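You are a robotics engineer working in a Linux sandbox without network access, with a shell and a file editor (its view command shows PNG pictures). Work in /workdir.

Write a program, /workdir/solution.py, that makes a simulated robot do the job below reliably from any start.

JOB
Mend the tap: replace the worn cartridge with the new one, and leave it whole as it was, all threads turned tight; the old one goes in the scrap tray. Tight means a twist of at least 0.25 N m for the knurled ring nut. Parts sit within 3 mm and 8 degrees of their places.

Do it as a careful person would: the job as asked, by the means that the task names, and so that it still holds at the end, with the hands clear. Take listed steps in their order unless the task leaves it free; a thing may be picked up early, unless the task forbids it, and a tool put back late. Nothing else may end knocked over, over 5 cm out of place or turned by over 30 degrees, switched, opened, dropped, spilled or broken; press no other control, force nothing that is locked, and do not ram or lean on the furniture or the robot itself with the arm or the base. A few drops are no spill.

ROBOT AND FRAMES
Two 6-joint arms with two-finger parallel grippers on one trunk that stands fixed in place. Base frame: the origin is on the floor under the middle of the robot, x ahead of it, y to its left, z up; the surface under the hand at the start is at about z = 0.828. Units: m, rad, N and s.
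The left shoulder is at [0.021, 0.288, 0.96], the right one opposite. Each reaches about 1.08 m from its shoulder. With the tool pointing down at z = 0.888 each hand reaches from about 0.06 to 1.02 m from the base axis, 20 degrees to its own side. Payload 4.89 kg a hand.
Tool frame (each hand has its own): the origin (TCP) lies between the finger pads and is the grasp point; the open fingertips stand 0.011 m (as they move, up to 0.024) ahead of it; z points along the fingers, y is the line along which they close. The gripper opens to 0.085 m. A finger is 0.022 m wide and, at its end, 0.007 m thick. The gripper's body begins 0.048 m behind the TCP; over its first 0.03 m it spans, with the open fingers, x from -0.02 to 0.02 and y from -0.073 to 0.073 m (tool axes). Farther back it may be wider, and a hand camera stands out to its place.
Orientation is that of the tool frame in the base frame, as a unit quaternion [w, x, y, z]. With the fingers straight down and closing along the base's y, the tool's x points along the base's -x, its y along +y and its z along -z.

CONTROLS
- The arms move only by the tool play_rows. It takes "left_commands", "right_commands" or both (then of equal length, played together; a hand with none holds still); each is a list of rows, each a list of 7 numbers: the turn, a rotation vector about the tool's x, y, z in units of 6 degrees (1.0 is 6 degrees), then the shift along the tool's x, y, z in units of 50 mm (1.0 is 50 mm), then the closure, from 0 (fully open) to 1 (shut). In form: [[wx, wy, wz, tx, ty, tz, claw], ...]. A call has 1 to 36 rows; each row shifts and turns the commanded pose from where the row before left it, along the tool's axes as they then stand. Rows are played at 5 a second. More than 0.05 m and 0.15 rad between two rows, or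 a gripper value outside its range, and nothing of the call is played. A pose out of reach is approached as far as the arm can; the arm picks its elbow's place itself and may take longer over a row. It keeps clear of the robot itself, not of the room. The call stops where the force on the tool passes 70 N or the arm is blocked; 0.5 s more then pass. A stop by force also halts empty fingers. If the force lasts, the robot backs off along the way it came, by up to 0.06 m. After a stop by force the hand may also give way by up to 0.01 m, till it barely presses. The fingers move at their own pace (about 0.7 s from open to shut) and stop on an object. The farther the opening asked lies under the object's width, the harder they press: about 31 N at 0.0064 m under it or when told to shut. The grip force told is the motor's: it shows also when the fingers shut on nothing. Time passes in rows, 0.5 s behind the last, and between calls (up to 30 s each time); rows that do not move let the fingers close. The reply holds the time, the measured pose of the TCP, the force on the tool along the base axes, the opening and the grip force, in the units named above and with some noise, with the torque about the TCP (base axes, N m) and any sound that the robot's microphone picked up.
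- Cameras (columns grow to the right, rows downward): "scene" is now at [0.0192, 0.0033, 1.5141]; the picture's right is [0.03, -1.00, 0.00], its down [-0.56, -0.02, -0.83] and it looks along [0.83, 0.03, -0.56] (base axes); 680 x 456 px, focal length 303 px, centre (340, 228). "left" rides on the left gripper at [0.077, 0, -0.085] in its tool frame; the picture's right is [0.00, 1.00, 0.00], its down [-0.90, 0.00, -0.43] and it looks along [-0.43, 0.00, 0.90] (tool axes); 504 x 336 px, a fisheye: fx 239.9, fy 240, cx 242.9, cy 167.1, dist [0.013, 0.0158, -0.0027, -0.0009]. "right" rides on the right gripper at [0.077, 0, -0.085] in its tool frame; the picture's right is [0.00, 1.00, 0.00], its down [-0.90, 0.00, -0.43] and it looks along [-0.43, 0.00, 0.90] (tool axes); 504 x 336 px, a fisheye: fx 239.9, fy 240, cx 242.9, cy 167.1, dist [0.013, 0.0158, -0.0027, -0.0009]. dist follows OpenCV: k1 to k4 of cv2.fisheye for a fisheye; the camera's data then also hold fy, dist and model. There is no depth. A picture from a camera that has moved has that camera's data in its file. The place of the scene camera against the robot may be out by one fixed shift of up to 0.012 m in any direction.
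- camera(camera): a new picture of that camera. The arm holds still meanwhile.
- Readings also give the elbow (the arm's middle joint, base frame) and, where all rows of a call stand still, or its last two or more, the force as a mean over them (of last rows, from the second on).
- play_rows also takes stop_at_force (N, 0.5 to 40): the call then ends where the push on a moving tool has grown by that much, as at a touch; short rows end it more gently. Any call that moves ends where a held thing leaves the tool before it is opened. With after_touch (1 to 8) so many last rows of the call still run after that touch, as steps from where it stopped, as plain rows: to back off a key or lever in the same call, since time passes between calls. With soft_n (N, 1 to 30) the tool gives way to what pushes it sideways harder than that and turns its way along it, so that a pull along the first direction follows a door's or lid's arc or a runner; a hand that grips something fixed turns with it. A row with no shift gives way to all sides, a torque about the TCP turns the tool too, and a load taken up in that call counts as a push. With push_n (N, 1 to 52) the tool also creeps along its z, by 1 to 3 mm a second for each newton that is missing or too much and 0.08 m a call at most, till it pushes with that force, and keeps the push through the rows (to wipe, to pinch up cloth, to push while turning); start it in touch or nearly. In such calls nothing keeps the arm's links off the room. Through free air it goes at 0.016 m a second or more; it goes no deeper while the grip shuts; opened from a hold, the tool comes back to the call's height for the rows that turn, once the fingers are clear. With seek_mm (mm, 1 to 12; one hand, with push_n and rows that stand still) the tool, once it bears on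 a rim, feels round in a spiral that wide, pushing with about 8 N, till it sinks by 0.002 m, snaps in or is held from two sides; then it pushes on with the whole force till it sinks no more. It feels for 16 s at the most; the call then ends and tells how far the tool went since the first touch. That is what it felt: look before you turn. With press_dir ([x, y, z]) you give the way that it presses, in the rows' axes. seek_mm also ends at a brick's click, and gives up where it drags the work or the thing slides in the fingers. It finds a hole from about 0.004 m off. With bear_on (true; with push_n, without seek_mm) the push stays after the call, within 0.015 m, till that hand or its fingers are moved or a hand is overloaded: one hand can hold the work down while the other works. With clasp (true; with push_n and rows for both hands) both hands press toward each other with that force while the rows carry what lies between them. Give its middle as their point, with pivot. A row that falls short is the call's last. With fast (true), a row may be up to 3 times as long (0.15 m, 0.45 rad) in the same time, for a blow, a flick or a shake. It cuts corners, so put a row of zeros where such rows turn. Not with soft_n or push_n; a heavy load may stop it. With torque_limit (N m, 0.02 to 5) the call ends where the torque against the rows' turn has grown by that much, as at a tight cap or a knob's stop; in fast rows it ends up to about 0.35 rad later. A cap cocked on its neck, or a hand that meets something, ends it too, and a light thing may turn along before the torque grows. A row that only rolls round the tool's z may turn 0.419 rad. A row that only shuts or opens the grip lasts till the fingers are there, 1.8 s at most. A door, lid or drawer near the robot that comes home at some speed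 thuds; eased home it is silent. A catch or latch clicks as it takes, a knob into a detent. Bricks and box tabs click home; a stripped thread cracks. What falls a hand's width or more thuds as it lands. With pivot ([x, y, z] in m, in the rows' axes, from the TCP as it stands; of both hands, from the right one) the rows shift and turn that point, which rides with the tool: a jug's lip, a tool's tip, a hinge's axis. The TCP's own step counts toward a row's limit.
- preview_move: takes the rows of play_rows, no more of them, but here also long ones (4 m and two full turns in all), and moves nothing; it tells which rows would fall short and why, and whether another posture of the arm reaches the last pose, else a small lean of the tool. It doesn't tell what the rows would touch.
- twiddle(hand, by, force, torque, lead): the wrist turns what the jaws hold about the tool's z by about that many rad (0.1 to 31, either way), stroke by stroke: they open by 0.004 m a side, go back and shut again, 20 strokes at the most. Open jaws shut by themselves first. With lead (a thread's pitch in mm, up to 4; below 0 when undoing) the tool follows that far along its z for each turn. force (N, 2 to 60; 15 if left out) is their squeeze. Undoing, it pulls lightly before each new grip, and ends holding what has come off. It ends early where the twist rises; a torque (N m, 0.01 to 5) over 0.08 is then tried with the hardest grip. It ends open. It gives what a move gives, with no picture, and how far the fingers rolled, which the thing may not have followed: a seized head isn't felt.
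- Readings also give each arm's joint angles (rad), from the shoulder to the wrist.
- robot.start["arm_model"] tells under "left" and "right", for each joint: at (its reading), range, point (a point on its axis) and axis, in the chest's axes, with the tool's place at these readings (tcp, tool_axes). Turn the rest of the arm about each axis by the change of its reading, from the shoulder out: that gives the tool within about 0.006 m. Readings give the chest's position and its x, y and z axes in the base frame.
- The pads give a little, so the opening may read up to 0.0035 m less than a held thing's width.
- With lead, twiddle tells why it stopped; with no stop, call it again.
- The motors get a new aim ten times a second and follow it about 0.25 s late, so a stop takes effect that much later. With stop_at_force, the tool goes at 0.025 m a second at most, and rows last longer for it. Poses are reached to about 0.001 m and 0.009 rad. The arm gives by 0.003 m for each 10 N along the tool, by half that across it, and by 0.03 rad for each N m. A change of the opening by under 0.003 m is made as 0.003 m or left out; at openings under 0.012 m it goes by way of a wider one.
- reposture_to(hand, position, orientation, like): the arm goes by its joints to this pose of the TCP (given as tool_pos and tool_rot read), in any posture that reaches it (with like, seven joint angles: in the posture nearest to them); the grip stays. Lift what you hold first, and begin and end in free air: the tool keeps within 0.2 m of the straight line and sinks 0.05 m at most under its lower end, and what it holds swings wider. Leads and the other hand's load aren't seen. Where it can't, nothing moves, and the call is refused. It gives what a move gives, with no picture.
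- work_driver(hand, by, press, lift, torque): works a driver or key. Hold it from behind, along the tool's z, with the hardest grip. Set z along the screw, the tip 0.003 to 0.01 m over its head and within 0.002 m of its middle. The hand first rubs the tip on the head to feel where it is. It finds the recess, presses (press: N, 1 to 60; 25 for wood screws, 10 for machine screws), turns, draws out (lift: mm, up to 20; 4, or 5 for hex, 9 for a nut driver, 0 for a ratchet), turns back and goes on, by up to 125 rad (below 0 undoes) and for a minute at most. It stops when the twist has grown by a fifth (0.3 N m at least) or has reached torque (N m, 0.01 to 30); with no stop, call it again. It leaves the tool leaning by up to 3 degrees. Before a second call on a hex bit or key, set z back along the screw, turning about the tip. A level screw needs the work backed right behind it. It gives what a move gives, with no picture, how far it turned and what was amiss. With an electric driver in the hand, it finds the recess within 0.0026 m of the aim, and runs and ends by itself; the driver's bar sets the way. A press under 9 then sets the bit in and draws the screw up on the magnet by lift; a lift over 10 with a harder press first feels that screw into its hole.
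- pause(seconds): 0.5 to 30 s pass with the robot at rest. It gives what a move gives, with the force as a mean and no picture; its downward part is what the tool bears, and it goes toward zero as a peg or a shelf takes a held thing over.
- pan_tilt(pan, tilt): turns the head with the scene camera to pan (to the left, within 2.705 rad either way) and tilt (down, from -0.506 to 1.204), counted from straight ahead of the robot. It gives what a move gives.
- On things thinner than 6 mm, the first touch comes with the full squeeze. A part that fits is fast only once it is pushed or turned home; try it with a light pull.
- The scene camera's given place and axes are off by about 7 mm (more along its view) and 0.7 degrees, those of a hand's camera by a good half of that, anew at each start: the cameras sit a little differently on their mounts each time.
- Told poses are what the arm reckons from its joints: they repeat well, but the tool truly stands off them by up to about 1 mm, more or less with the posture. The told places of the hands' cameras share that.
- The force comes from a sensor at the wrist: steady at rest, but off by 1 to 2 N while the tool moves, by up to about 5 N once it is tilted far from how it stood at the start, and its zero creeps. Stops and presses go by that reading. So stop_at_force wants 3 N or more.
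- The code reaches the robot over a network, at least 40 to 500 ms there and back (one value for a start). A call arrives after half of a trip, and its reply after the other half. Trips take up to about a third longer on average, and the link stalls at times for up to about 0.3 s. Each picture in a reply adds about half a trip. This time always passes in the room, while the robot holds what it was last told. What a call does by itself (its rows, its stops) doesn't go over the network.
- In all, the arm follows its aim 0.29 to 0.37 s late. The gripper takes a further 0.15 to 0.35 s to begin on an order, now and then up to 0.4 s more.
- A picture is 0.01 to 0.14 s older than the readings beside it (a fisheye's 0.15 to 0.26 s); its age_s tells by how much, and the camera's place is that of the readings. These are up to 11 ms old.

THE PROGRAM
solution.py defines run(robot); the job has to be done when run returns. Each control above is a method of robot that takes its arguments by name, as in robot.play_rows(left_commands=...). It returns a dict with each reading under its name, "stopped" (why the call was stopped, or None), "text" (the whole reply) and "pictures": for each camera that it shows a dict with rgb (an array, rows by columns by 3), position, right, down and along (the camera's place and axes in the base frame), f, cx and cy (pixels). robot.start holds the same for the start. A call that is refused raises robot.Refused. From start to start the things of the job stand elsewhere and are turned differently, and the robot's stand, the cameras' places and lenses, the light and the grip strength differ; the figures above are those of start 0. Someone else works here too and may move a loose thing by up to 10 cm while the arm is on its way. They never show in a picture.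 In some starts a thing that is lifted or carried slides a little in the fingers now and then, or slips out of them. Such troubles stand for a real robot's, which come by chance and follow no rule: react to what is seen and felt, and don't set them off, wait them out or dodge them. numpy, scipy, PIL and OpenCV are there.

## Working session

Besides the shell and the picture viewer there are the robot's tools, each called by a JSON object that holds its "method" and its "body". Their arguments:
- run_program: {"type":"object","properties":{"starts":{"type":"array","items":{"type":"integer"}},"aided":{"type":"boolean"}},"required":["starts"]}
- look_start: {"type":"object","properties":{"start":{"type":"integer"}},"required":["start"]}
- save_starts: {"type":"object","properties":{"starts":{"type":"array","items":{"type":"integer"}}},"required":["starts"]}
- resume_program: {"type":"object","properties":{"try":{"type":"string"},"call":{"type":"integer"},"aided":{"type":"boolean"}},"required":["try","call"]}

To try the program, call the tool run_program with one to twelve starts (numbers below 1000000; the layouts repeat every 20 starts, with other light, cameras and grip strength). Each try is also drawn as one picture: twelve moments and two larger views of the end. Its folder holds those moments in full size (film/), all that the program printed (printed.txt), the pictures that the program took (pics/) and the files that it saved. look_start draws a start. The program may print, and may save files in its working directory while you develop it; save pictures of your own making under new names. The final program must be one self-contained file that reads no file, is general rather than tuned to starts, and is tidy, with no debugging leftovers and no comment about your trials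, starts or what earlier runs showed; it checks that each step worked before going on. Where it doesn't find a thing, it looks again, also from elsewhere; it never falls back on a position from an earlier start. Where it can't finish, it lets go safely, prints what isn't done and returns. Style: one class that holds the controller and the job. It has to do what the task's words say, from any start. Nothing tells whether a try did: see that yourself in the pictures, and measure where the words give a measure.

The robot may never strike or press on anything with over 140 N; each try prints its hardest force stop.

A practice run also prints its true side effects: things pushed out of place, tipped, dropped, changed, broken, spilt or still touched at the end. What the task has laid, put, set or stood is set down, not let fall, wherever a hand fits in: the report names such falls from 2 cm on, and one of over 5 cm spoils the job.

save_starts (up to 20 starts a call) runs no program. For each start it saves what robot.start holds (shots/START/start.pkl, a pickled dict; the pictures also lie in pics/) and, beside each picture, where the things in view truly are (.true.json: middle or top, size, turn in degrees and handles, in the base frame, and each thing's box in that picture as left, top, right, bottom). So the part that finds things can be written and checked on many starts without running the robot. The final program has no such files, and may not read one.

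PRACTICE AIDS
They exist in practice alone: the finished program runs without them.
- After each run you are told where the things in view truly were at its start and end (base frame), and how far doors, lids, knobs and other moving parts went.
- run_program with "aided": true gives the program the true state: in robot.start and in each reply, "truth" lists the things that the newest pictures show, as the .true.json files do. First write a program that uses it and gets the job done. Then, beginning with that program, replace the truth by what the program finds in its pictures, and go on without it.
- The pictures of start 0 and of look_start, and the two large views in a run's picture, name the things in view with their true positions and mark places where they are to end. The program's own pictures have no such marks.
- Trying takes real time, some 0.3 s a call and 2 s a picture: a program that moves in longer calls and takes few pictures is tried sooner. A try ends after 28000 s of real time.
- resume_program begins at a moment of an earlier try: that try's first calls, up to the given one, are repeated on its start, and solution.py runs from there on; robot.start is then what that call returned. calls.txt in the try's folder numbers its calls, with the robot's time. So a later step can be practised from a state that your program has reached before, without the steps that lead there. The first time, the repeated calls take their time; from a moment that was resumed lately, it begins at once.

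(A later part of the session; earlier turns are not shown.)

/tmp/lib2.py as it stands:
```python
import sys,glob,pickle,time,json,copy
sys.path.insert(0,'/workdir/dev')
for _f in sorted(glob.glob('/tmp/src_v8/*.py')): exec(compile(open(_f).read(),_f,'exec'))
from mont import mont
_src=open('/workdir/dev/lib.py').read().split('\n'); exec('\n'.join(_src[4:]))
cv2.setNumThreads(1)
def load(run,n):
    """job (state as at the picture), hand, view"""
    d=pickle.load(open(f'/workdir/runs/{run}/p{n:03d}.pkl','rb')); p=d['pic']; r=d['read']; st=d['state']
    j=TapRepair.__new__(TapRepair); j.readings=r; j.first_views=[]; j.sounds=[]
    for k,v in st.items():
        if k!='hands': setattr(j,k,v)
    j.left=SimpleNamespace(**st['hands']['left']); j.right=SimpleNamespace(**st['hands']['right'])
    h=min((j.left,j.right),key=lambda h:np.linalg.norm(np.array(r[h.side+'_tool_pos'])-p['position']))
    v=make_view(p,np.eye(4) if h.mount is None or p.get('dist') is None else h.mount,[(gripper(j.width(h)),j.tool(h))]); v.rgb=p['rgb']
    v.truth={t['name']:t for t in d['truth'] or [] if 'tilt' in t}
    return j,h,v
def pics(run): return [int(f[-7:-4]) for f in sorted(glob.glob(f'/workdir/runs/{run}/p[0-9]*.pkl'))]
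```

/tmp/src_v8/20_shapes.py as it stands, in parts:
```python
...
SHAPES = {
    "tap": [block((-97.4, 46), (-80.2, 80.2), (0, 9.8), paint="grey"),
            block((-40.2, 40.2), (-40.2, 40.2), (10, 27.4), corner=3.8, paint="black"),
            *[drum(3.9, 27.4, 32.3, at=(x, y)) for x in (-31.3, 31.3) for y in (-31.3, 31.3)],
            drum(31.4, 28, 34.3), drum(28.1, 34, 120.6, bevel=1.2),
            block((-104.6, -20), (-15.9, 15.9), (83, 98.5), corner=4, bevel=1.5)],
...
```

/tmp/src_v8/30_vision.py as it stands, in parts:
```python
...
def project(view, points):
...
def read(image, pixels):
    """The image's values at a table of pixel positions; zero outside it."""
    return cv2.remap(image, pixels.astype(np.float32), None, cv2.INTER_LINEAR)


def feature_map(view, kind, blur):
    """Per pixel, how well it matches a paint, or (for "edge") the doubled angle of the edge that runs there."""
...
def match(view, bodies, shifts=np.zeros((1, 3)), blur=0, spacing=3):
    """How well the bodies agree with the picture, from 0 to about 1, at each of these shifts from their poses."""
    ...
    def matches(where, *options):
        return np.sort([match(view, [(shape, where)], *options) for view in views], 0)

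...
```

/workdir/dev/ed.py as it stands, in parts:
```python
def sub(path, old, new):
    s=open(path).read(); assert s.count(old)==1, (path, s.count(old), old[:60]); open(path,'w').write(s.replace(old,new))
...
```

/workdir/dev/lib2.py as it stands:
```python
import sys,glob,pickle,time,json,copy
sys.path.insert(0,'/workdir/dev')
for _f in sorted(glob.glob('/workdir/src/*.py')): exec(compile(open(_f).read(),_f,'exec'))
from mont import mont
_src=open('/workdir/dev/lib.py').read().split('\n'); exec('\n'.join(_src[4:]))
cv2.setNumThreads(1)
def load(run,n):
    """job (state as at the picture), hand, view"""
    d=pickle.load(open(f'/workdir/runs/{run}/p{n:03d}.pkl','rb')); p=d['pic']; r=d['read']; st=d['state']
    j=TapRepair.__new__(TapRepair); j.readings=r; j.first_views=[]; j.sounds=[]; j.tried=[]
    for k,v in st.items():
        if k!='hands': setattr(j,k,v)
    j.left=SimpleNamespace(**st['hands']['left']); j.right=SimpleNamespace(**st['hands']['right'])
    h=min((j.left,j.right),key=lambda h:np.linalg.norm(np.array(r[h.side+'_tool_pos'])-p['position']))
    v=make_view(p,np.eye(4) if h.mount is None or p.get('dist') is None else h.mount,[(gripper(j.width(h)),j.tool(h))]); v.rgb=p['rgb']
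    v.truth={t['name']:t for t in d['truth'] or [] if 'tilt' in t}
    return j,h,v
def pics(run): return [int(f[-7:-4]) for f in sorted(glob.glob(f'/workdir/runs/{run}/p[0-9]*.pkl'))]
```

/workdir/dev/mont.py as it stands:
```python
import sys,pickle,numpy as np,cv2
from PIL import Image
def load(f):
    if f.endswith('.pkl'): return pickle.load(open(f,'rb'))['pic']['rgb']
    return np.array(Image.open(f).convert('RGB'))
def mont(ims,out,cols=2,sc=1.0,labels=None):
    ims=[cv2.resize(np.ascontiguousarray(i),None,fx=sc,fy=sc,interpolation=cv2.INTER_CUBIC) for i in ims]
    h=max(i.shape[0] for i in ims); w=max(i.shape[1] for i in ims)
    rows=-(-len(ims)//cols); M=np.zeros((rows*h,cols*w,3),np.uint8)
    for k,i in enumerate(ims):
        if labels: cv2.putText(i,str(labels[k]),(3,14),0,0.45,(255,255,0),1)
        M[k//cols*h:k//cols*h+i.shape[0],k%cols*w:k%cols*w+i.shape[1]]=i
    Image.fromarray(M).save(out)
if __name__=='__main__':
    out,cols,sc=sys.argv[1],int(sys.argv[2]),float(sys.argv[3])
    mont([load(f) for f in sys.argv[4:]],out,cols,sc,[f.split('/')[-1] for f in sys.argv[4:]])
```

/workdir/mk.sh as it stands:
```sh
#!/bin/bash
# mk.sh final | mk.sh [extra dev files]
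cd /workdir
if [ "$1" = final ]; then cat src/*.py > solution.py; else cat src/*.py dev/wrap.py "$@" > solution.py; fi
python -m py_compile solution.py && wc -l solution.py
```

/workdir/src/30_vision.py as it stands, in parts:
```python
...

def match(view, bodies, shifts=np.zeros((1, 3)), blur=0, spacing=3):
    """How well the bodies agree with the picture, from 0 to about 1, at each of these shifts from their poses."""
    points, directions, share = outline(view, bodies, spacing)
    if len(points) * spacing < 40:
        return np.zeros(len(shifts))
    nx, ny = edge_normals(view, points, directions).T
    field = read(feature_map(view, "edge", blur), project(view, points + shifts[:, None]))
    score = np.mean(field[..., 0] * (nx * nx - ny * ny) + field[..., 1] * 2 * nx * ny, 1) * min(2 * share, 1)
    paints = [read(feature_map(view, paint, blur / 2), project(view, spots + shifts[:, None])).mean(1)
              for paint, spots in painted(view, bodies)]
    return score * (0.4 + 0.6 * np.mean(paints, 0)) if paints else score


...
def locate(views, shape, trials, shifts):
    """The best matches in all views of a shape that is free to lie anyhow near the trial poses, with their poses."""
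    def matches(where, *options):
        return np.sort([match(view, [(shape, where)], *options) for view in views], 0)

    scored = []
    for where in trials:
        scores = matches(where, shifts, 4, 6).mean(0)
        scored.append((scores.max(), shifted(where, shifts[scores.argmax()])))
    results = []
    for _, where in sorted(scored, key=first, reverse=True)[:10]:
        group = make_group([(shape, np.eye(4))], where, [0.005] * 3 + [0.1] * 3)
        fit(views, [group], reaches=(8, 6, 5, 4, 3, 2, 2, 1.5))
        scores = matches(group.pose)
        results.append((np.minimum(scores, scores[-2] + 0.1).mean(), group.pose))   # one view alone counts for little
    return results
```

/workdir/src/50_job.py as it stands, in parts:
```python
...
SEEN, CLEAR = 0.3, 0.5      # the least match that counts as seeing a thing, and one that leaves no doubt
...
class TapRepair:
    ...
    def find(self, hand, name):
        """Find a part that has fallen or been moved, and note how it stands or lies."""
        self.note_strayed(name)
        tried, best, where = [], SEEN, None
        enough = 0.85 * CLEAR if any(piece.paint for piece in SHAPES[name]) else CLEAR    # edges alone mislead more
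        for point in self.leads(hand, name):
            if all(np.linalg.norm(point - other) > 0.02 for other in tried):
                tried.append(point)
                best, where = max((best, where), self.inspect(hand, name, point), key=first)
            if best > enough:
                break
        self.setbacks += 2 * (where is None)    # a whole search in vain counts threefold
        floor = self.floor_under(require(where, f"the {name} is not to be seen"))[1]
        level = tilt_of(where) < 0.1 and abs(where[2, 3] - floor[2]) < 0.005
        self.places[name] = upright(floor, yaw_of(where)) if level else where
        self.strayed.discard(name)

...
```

```bash
cd /workdir && cat dev/wrap.py dev/judge.py dev/i1.py dev/i11.py dev/ed.py; ls runs | tail -8
```

```text
# ==== dev wrapper (never in the final file)
import json, pickle, time as _time, traceback, functools
cv2.setNumThreads(1)
np.set_printoptions(precision=1, suppress=True, linewidth=200)
_log = open('log.txt', 'w'); _tr = open('truth.jsonl', 'w')
_S = SimpleNamespace(job=None, known={}, t=0, n=0, depth=0, pic=0)
_TN={'tap':'spare mixer tap','lever':'tap lever','dome':'cover dome','nut':'knurled ring nut','new cartridge':'new cartridge','worn cartridge':'worn cartridge','parts tray':'tap parts tray','scrap tray':'scrap tray'}
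_OFF={'tap':(-.031,.0675),'lever':(-.0325,.0175),'dome':(0,.0155),'nut':(0,.008),'new cartridge':(-.0015,.036),'worn cartridge':(-.0015,.036),'parts tray':(0,.0065),'scrap tray':(0,.015)}
def LOG(*a): print('%3d t%3.0f' % (_S.n, _S.t), ' ' * _S.depth, *a, file=_log, flush=True)
def _err(name, where):
    t = _S.known.get(_TN[name])
    if not t: return ''
    c = carry(where, np.array([_OFF[name][0], 0, _OFF[name][1]]))
    return 'err %s yaw %.1f tilt %.1f/%d' % ((c - t['centre']) / MM, np.degrees(wrap(yaw_of(where) - np.radians(t['yaw'] + 90))), np.degrees(np.arccos(np.clip(where[2, 2], -1, 1))), t['tilt'])
class _Proxy:
    def __init__(s, r): s.r = r; s.start = r.start; s.Refused = r.Refused; s.note(r.start)
    def note(s, o):
        _S.t = o.get('time_s', _S.t)
        th = {t['name']: t for t in o.get('truth') or [] if 'tilt' in t}; _S.known.update(th)
        print(json.dumps(dict(n=_S.n, t=o.get('time_s'), L=o.get('left_tool_pos'), Lq=o.get('left_tool_rot'), Lw=o.get('left_gripper_width'), R=o.get('right_tool_pos'), Rq=o.get('right_tool_rot'), Rw=o.get('right_gripper_width'), heard=o.get('heard'), stopped=o.get('stopped'), things={n: t['centre'] + [t['yaw'], t['tilt']] for n, t in th.items()})), file=_tr, flush=True)
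    def __getattr__(s, name):
        def call(**kw):
            o = getattr(s.r, name)(**kw); _S.n += 1; s.note(o)
            if name == 'camera':
                j = _S.job; _S.pic += 1
                pickle.dump(dict(pic=o['pictures'][kw['camera']], truth=list(_S.known.values()), read={k: v for k, v in j.readings.items() if k != 'pictures'}, state=_state(j)), open('p%03d.pkl' % _S.n, 'wb'))
            elif name == 'play_rows':
                h = 'left' if 'left_commands' in kw else 'right'; opt = {k: v for k, v in kw.items() if 'commands' not in k}
                rows = np.array(kw[h + '_commands'])
                if opt or o['stopped'] or o.get('heard') or np.any(rows[:, :6]):
                    LOG('.', h[0], len(rows), *['%s=%s' % (k[:6], v) for k, v in opt.items()], 'at', np.array(o[h + '_tool_pos']) / MM, 'F', np.array(o[h + '_contact_force']), 'Tz', o[h + '_ft_torque'][2], 'w%.1f' % (o[h + '_gripper_width'] / MM), (o['stopped'] or '').split('): ')[-1][:34], o.get('heard') or '')
            return o
        return call
def _state(j):
    return dict(places=dict(j.places), stack=list(j.stack), strayed=set(j.strayed), engaged=j.engaged, setbacks=j.setbacks, hands={h.side: {k: v for k, v in vars(h).items() if k != 'views'} for h in (j.left, j.right)})
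def _trace(name, after=None):
    f = getattr(TapRepair, name)
    def g(self, *a, **kw):
        args = [x if isinstance(x, str) else x.side for x in a if isinstance(x, str) or hasattr(x, 'side')]
        if not after: LOG('>', name, *args)
        _S.depth += 1; t = _time.process_time()
        try: r = f(self, *a, **kw)
        except RuntimeError as e:
            if not hasattr(e, 'told'): e.told = 1; LOG('!!', e)
            raise
        finally: _S.depth -= 1
        if after: LOG('=', name, *args, after(self, r, *a), 'cpu%.0f' % (_time.process_time() - t))
        return r
    setattr(TapRepair, name, g)
_search = search
def search(*a, **kw):
    r = _search(*a, **kw); _S.q = r[0]; return r
for _n in ('survey', 'find', 'scan', 'pick_up', 'put_down', 'unscrew', 'offer', 'scrap', 'check_scrap', 'screw_on', 'press_on', 'lying_grip', 'stand_up', 'note_slip'):
    if hasattr(TapRepair, _n): _trace(_n)
_trace('measure', lambda s, r, v, n, *a: '%s q%.2f %s' % (r, _S.q, _err(n, s.places[n])))
_trace('spot', lambda s, r, v, n, *a: '%s q%.2f %s' % (r, _S.q, (s.places[n][:3, 3] / MM, _err(n, s.places[n])) if r else ''))
_mg = TapRepair.measure_grip
def _mg2(s, h, v):
    _S.prior = _err(h.holds, s.tool(h) @ h.grip); _mg(s, h, v)
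TapRepair.measure_grip = _mg2
_trace('measure_grip', lambda s, r, h, v: '%s q%.2f grip %s %s %s PRIOR %s' % (h.holds, match(v, [(SHAPES[h.holds], s.tool(h) @ h.grip)])[0], h.grip[:3, 3] / MM, np.degrees(h.grip[:2, 2]), _err(h.holds, s.tool(h) @ h.grip), _S.prior[4:]))
_trace('calibrate', lambda s, r, h, t: '%s %s %s' % (h.mount[:3, 3] / MM, rotation_vector(h.mount) / MM, _err('tap', s.places['tap'])))
_trace('twist', lambda s, r, h: '%.2f nut yaw %s' % (r, _S.known.get(_TN['nut'], {}).get('yaw')))
_trace('gap', lambda s, r, h: '%.1f' % (r / MM))
_trace('inspect', lambda s, r, h, n, w: 'at %s q%.2f %s' % (w / MM, r[0], _err(n, r[1]) if r[1] is not None else ''))
_match = match
def match(*a, **kw):
    r = _match(*a, **kw); _S.m = r[0]; return r
_fit = fit
def fit(views, groups, *a, **kw):
    _fit(views, groups, *a, **kw); _S.g = groups[0]
_trace('confirm', lambda s, r, h, n: 'q%.2f dz %.1f %s' % (_S.m, (_S.g.pose[2, 3] - s.seat(n)[2, 3]) / MM, _err(n, _S.g.pose)))
_print = print
_said = []
def print(*a, **kw):
    if 'file' in kw: return _print(*a, **kw)
    LOG('PRINT', *a); _said.append(' '.join(map(str, a)))
def run(robot):
    _S.job = TapRepair(_Proxy(robot))
    try: MAIN(_S.job)
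    except Exception:
        LOG(traceback.format_exc()); _print(traceback.format_exc()[-900:])
    _print('t', _S.t, 'calls', _S.n, 'cpu %.0f' % _time.process_time(), 'troubles', len(_said) - 1, _said[-1][:100] if _said else '')
def MAIN(job): job.run()
import sys,json,glob,re,numpy as np
for run in sys.argv[1:]:
    L=[json.loads(l) for l in open(run+'/truth.jsonl')]; first={}; last={}
    for r in L:
        for k,v in r['things'].items(): first.setdefault(k,v); last[k]=v
    out=[]
    for k in ('cover dome','tap lever','spare mixer tap','scrap tray','tap parts tray'):
        a,b=np.array(first[k]),np.array(last[k]); out.append('%s %.0fmm %.0fdeg'%(k.split()[-1][:5],1e3*np.linalg.norm(a[:3]-b[:3]),abs((a[3]-b[3]+180)%360-180) if 'dome' not in k else 0))
    w,s=np.array(last['worn cartridge']),np.array(last['scrap tray']); out.append('worn %.0fmm z%.3f'%(1e3*np.linalg.norm(w[:2]-s[:2]),w[2]))
    log=open(run+'/log.txt').read()
    print(run.split('/')[-1],'|'.join(out),'t%.0f'%L[-1]['t']); 
    for m in re.findall(r'(\d+) t\s*\d+\s+PRINT (?:Trouble while trying to )?(.*)',log):
        if 'mended' not in m[1]: print('     ',*m)
exec(open('/workdir/dev/lib2.py').read())
import re
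_TN={'lever':'tap lever','dome':'cover dome','nut':'knurled ring nut','new cartridge':'new cartridge','worn cartridge':'worn cartridge'}
_OFF={'lever':(-.0325,.0175),'dome':(0,.0155),'nut':(0,.008),'new cartridge':(-.0015,.036),'worn cartridge':(-.0015,.036)}
pat=sys.argv[1]
for run in sys.argv[2:]:
    run=run.replace('runs/',''); P=pics(run); prev=0
    for l in open(f'/workdir/runs/{run}/log.txt'):
        m=re.match(r'\s*(\d+) t.*= inspect (left|right) (.*) at \[(.*?)\] q(-?[\d.]+)',l)
        if not m: continue
        n=int(m[1]); name=m[3]; point=np.array(m[4].split(),float)*MM
        ns=[p for p in P if max(prev,n-14)<p<=n][-3:]; prev=n
        if not re.search(pat,name): continue
        L=[load(run,k) for k in ns]; L=[x for x in L if x[0].width(x[1])>.08 and x[1].side==m[2] and x[0].tool(x[1])[2,2]>-.97]
        if len(L)<2: continue
        j,h,_=L[-1]; vs=[x[2] for x in L]; truth=vs[-1].truth.get(_TN[name]); q=list(vs)
        j.travel=j.set_opening=j.move=j.raised=lambda *a,**k:None; j.choose=lambda *a:(1 if q else None); j.look=lambda h:q.pop(0)
        t=time.time(); s,w=j.inspect(h,name,point)
        c=carry(w,np.array([_OFF[name][0],0,_OFF[name][1]])); e=np.linalg.norm(c-truth['centre'])/MM if truth else -1
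        print(run,n,name,'tap' if point[2]>.92 else '   ','old',m[5],'new %.2f'%s,'TRUE ' if 0<=e<8 else 'false','e%.0f tilt %.0f/%s'%(e,np.degrees(tilt_of(w)),truth and truth['tilt']),len(vs),'%.0fs'%(time.time()-t),flush=True)
exec(open('/workdir/dev/lib2.py').read())
def variants(view,bodies):
    points,directions,share=outline(view,bodies,3)
    if len(points)*3<40: return np.zeros(4)
    nx,ny=edge_normals(view,points,directions).T; d=np.c_[nx*nx-ny*ny,2*nx*ny]
    s=np.sum(read(feature_map(view,'edge',0),project(view,points)[None])[0]*d,1); k=min(2*share,1)
    w=1/np.sum(np.maximum(d@d.T,0)**2,1)
    main=unit(d.sum(0)); w2=1-d@main
    across=np.average(s,weights=w2)
    return k*np.array([s.mean(),np.average(s,weights=w),across,np.average(s,weights=w2**2)])
R=[]
for f in sorted(glob.glob('/tmp/cands/*.pkl')):
    c=pickle.load(open(f,'rb')); name=c['name']
    L=[load(c['run'],k) for k in c['ns']]; L=[x for x in L if x[0].width(x[1])>.08 and x[1].side==c['side'] and x[0].tool(x[1])[2,2]>-.97]
    j=L[-1][0]; vs=[x[2] for x in L]; t=vs[-1].truth[TN[name]]
    for v in vs: v.blockers+=j.tap_bodies()+[(SHAPES[p],j.places[p]) for p in j.standing(name)]
    T=np.zeros(4);F=np.zeros(4)
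    for s,l,w in c['cands']:
        if s*l<.25: continue
        sc=np.sort([variants(v,[(SHAPES[name],w)]) for v in vs],0); sc=np.minimum(sc,sc[-2]+.1).mean(0)*l
        e=np.linalg.norm(carry(w,np.array([OFF[name][0],0,OFF[name][1]]))-t['centre'])
        if e<.006 and abs(np.degrees(tilt_of(w))-t['tilt'])<15: T=np.maximum(T,sc)
        elif e>.04 or T[0]==0: F=np.maximum(F,sc*(e>.012))
    R.append((name,T,F))
for name in ('lever','dome'):
    T=np.array([r[1] for r in R if r[0]==name and r[1][0]>0]);F=np.array([r[2] for r in R if r[0]==name and r[1][0]==0])
    print(name,len(T),len(F))
    for k in range(4): print('  ',k,'true',np.sort(T[:,k])[:7],'false',np.sort(F[:,k])[-7:])
def sub(path, old, new):
    s=open(path).read(); assert s.count(old)==1, (path, s.count(old), old[:60]); open(path,'w').write(s.replace(old,new))
def between(path, a, b, new):
    s=open(path).read(); i=s.index(a); j=s.index(b,i); open(path,'w').write(s[:i]+new+s[j:])
G,S,V,J,W='src/10_geometry.py','src/20_shapes.py','src/30_vision.py','src/50_job.py','dev/wrap.py'
037_start61
038_start11
038_start13
038_start17
038_start2
038_start5
038_start8
039_start2
```

```bash
cd /workdir && rm -rf /tmp/src_v9 && cp -r src /tmp/src_v9 && export OMP_NUM_THREADS=1 OPENBLAS_NUM_THREADS=1 && python - <<'EOF'
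exec(open('dev/ed.py').read())
sub(V,'''def match(view, bodies, shifts=np.zeros((1, 3)), blur=0, spacing=3):
    """How well the bodies agree with the picture, from 0 to about 1, at each of these shifts from their poses."""
''','''def match(view, bodies, shifts=np.zeros((1, 3)), blur=0, spacing=3, balanced=False):
    """How well the bodies agree with the picture, from 0 to about 1, at each of these shifts from their poses.

    In a balanced match the edges of all directions count alike, so that one long line cannot pass for a thing.
    """
''')
sub(V,'''    field = read(feature_map(view, "edge", blur), project(view, points + shifts[:, None]))
    score = np.mean(field[..., 0] * (nx * nx - ny * ny) + field[..., 1] * 2 * nx * ny, 1) * min(2 * share, 1)
''','''    doubled = np.c_[nx * nx - ny * ny, 2 * nx * ny]
    weights = 1 / np.sum(np.maximum(doubled @ doubled.T, 0) ** 2, 1) if balanced else None
    field = read(feature_map(view, "edge", blur), project(view, points + shifts[:, None]))
    score = np.average(np.einsum("snk,nk->sn", field, doubled), 1, weights) * min(2 * share, 1)
''')
sub(V,'''    def matches(where, *options):
        return np.sort([match(view, [(shape, where)], *options) for view in views], 0)
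''','''    def matches(where, **options):
        return np.sort([match(view, [(shape, where)], **options) for view in views], 0)
''')
sub(V,'scores = matches(where, shifts, 4, 6).mean(0)','scores = matches(where, shifts=shifts, blur=4, spacing=6).mean(0)')
sub(V,'scores = matches(group.pose)','scores = matches(group.pose, balanced=True)')
EOF
cat dev/lib2.py; grep -c "= inspect" runs/0[23]*/log.txt | grep -v ":0" | tr '\n' ' '; grep -h "= inspect" runs/0[23]*/log.txt | awk '{print $6,$7}' | sort | uniq -c
```

```text
import sys,glob,pickle,time,json,copy
sys.path.insert(0,'/workdir/dev')
for _f in sorted(glob.glob('/workdir/src/*.py')): exec(compile(open(_f).read(),_f,'exec'))
from mont import mont
_src=open('/workdir/dev/lib.py').read().split('\n'); exec('\n'.join(_src[4:]))
cv2.setNumThreads(1)
def load(run,n):
    """job (state as at the picture), hand, view"""
    d=pickle.load(open(f'/workdir/runs/{run}/p{n:03d}.pkl','rb')); p=d['pic']; r=d['read']; st=d['state']
    j=TapRepair.__new__(TapRepair); j.readings=r; j.first_views=[]; j.sounds=[]; j.tried=[]
    for k,v in st.items():
        if k!='hands': setattr(j,k,v)
    j.left=SimpleNamespace(**st['hands']['left']); j.right=SimpleNamespace(**st['hands']['right'])
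    h=min((j.left,j.right),key=lambda h:np.linalg.norm(np.array(r[h.side+'_tool_pos'])-p['position']))
    v=make_view(p,np.eye(4) if h.mount is None or p.get('dist') is None else h.mount,[(gripper(j.width(h)),j.tool(h))]); v.rgb=p['rgb']
    v.truth={t['name']:t for t in d['truth'] or [] if 'tilt' in t}
    return j,h,v
def pics(run): return [int(f[-7:-4]) for f in sorted(glob.glob(f'/workdir/runs/{run}/p[0-9]*.pkl'))]
runs/021_start20/log.txt:1 runs/021_start21/log.txt:1 runs/021_start23/log.txt:1 runs/021_start26/log.txt:1 runs/021_start27/log.txt:1 runs/022_start10/log.txt:1 runs/022_start4/log.txt:1 runs/023_start1/log.txt:4 runs/023_start10/log.txt:4 runs/023_start4/log.txt:2 runs/024_start3/log.txt:3 runs/024_start7/log.txt:2 runs/024_start8/log.txt:2 runs/025_start33/log.txt:3 runs/025_start35/log.txt:1 runs/027_start12/log.txt:3 runs/027_start32/log.txt:3 runs/027_start5/log.txt:13 runs/028_start5/log.txt:3 runs/028_start7/log.txt:13 runs/028_start9/log.txt:9 runs/029_start14/log.txt:4 runs/029_start16/log.txt:4 runs/029_start2/log.txt:4 runs/030_start16/log.txt:2 runs/030_start9/log.txt:2 runs/032_start42/log.txt:1 runs/032_start44/log.txt:1 runs/032_start46/log.txt:1 runs/032_start47/log.txt:1 runs/032_start49/log.txt:98 runs/033_start49/log.txt:2 runs/034_start49/log.txt:4 runs/035_start49/log.txt:1 runs/036_start1/log.txt:5 runs/036_start14/log.txt:5 runs/036_start23/log.txt:5 runs/036_start36/log.txt:5 runs/036_start48/log.txt:7 runs/037_start56/log.txt:7 runs/037_start58/log.txt:1 runs/038_start11/log.txt:4 runs/038_start13/log.txt:12 runs/038_start17/log.txt:184 runs/038_start2/log.txt:16 runs/038_start5/log.txt:125 runs/038_start8/log.txt:6 runs/039_start2/log.txt:3      26 dome at
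    218 lever at
     17 new cartridge
    124 nut at
    197 worn cartridge
```

```bash
cd /workdir && export OMP_NUM_THREADS=1 OPENBLAS_NUM_THREADS=1 && (timeout 560 python dev/i1.py 'nut|cartridge' 027_start12 027_start32 028_start5 028_start9 029_start14 029_start16 029_start2 030_start16 030_start9 032_start42 032_start44 032_start46 032_start47 > /tmp/a.txt 2>&1 & timeout 560 python dev/i1.py 'nut|cartridge' 033_start49 034_start49 035_start49 036_start1 036_start14 036_start23 036_start36 036_start48 037_start56 037_start58 039_start2 038_start11 038_start13 038_start2 > /tmp/b.txt 2>&1 ; wait); cat /tmp/a.txt /tmp/b.txt
```

```text
027_start12 182 nut tap old 0.44 new 0.46 TRUE  e1 tilt 1/0 3 3s
027_start12 244 worn cartridge tap old 0.52 new 0.54 TRUE  e3 tilt 1/0 3 3s
027_start32 190 nut tap old 0.48 new 0.49 TRUE  e1 tilt 0/0 3 3s
027_start32 249 worn cartridge tap old 0.55 new 0.58 TRUE  e3 tilt 1/0 3 3s
028_start5 183 nut tap old 0.52 new 0.52 TRUE  e1 tilt 1/0 3 3s
028_start5 220 worn cartridge tap old 0.46 new 0.45 TRUE  e1 tilt 1/0 3 3s
028_start9 185 nut tap old 0.58 new 0.57 TRUE  e1 tilt 1/0 3 3s
028_start9 248 worn cartridge tap old 0.37 new 0.41 TRUE  e1 tilt 1/0 3 3s
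028_start9 267 worn cartridge     old 0.26 new 0.19 false e125 tilt 113/0 3 11s
028_start9 283 worn cartridge     old 0.17 new 0.11 false e127 tilt 114/0 3 12s
028_start9 299 worn cartridge     old 0.12 new 0.10 false e180 tilt 116/0 3 13s
028_start9 314 worn cartridge     old 0.38 new 0.20 false e305 tilt 110/0 2 8s
028_start9 325 worn cartridge     old 0.36 new 0.16 false e281 tilt 96/0 2 8s
028_start9 340 worn cartridge tap old 0.47 new 0.52 TRUE  e2 tilt 1/0 3 3s
029_start14 87 new cartridge     old 0.55 new 0.52 TRUE  e2 tilt 90/90 3 10s
029_start14 539 nut     old 0.51 new 0.51 TRUE  e1 tilt 179/180 3 4s
029_start16 91 new cartridge     old 0.55 new 0.49 TRUE  e2 tilt 89/90 3 16s
029_start2 92 new cartridge     old 0.52 new 0.47 TRUE  e2 tilt 90/90 3 16s
029_start2 487 nut     old 0.49 new 0.49 TRUE  e1 tilt 180/180 3 12s
030_start16 91 new cartridge     old 0.49 new 0.47 TRUE  e1 tilt 89/90 3 15s
030_start16 338 nut     old 0.56 new 0.55 TRUE  e1 tilt 180/180 3 4s
030_start9 97 new cartridge     old 0.58 new 0.54 TRUE  e2 tilt 90/90 3 5s
030_start9 334 nut     old 0.57 new 0.57 TRUE  e2 tilt 180/180 3 4s
032_start42 179 worn cartridge tap old 0.51 new 0.51 TRUE  e4 tilt 4/4 3 3s
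032_start44 149 nut tap old 0.60 new 0.60 TRUE  e0 tilt 16/16 3 3s
032_start46 245 nut     old 0.82 new 0.82 TRUE  e1 tilt 0/0 3 4s
032_start47 243 nut     old 0.82 new 0.82 TRUE  e1 tilt 1/0 3 7s
034_start49 15 worn cartridge     old 0.21 new 0.21 false e108 tilt 87/60 3 8s
034_start49 26 worn cartridge tap old 0.53 new 0.52 TRUE  e2 tilt 61/60 3 3s
034_start49 61 worn cartridge     old 0.36 new 0.35 TRUE  e2 tilt 92/90 3 13s
034_start49 72 worn cartridge tap old 0.19 new 0.19 false e248 tilt 116/90 3 3s
035_start49 16 worn cartridge tap old 0.42 new 0.42 TRUE  e1 tilt 4/4 3 3s
036_start1 172 nut tap old 0.00 new 0.00 false e278 tilt 0/0 2 2s
036_start1 206 worn cartridge tap old 0.23 new 0.21 false e282 tilt 114/0 2 2s
036_start1 213 new cartridge tap old 0.15 new 0.15 false e179 tilt 94/0 2 2s
036_start14 173 nut tap old 0.00 new 0.00 false e310 tilt 0/0 3 3s
036_start14 210 worn cartridge tap old 0.15 new 0.14 false e257 tilt 111/0 3 3s
036_start14 220 new cartridge tap old 0.15 new 0.16 false e223 tilt 115/0 3 3s
036_start23 178 nut tap old 0.00 new 0.00 false e291 tilt 0/0 3 3s
036_start23 212 worn cartridge tap old 0.19 new 0.17 false e263 tilt 119/0 2 2s
036_start23 219 new cartridge tap old 0.17 new 0.18 false e231 tilt 90/0 2 2s
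036_start36 189 nut tap old 0.00 new 0.00 false e288 tilt 0/0 3 3s
036_start36 226 worn cartridge tap old 0.20 new 0.16 false e273 tilt 118/0 3 3s
036_start36 236 new cartridge tap old 0.14 new 0.14 false e219 tilt 119/0 3 3s
036_start48 164 nut tap old 0.43 new 0.43 TRUE  e1 tilt 1/0 2 2s
036_start48 220 nut tap old 0.00 new 0.00 false e315 tilt 0/0 2 2s
036_start48 233 worn cartridge tap old 0.49 new 0.48 TRUE  e4 tilt 0/0 3 3s
036_start48 268 worn cartridge tap old 0.14 new 0.15 false e247 tilt 112/0 3 3s
036_start48 278 new cartridge tap old 0.16 new 0.15 false e231 tilt 108/0 3 4s
037_start58 150 nut tap old 0.57 new 0.58 TRUE  e1 tilt 0/0 2 2s
039_start2 16 worn cartridge     old 0.47 new 0.45 TRUE  e1 tilt 75/76 3 13s
039_start2 55 worn cartridge     old 0.42 new 0.43 TRUE  e1 tilt 89/90 3 13s
039_start2 65 worn cartridge tap old 0.18 new 0.21 false e229 tilt 113/90 2 2s
038_start13 189 worn cartridge     old 0.22 new 0.17 false e156 tilt 119/90 3 10s
038_start13 209 worn cartridge     old 0.42 new 0.41 TRUE  e3 tilt 91/90 3 13s
038_start13 225 worn cartridge     old 0.40 new 0.39 TRUE  e3 tilt 92/90 3 13s
038_start13 241 worn cartridge     old 0.10 new 0.15 false e140 tilt 116/90 3 11s
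038_start13 265 worn cartridge     old 0.42 new 0.42 TRUE  e3 tilt 92/90 3 15s
038_start13 285 worn cartridge     old 0.11 new 0.14 false e393 tilt 114/90 3 12s
038_start13 296 worn cartridge     old 0.14 new 0.12 false e547 tilt 118/90 2 8s
038_start13 316 worn cartridge     old 0.44 new 0.41 TRUE  e3 tilt 92/90 3 13s
038_start13 354 worn cartridge     old 0.43 new 0.43 TRUE  e3 tilt 91/90 3 13s
038_start2 251 nut     old 0.78 new 0.78 TRUE  e1 tilt 1/0 3 4s
038_start2 315 worn cartridge     old 0.50 new 0.45 TRUE  e1 tilt 76/76 3 13s
038_start2 340 worn cartridge     old 0.46 new 0.46 TRUE  e1 tilt 77/76 3 13s
038_start2 365 worn cartridge     old 0.46 new 0.43 TRUE  e1 tilt 75/76 3 13s
038_start2 390 worn cartridge     old 0.46 new 0.43 TRUE  e1 tilt 76/76 3 13s
038_start2 415 worn cartridge     old 0.41 new 0.40 TRUE  e1 tilt 76/76 3 14s
038_start2 435 worn cartridge     old 0.48 new 0.45 TRUE  e1 tilt 77/76 3 13s
038_start2 460 worn cartridge     old 0.50 new 0.50 TRUE  e1 tilt 76/76 3 13s
038_start2 485 worn cartridge     old 0.48 new 0.47 TRUE  e1 tilt 77/76 3 13s
038_start2 510 worn cartridge     old 0.41 new 0.39 TRUE  e1 tilt 77/76 3 13s
038_start2 530 worn cartridge     old 0.44 new 0.41 TRUE  e1 tilt 75/76 3 13s
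038_start2 555 worn cartridge     old 0.40 new 0.40 TRUE  e1 tilt 76/76 3 13s
038_start2 575 worn cartridge     old 0.45 new 0.42 TRUE  e1 tilt 76/76 3 13s
```

```bash
cd /workdir && python - <<'EOF'
exec(open('dev/ed.py').read())
sub(J,'''        tried, best, where = [], SEEN, None
        enough = 0.85 * CLEAR if any(piece.paint for piece in SHAPES[name]) else CLEAR    # edges alone mislead more
''','''        least = SEEN if any(piece.paint for piece in SHAPES[name]) else 1.3 * SEEN    # edges alone mislead more
        tried, best, where = [], least, None
''')
sub(J,'''            if best > enough:
''','''            if best > least + 0.1:
''')
EOF
./mk.sh; awk 'length>120' src/*.py
```

```text
1536 solution.py
```

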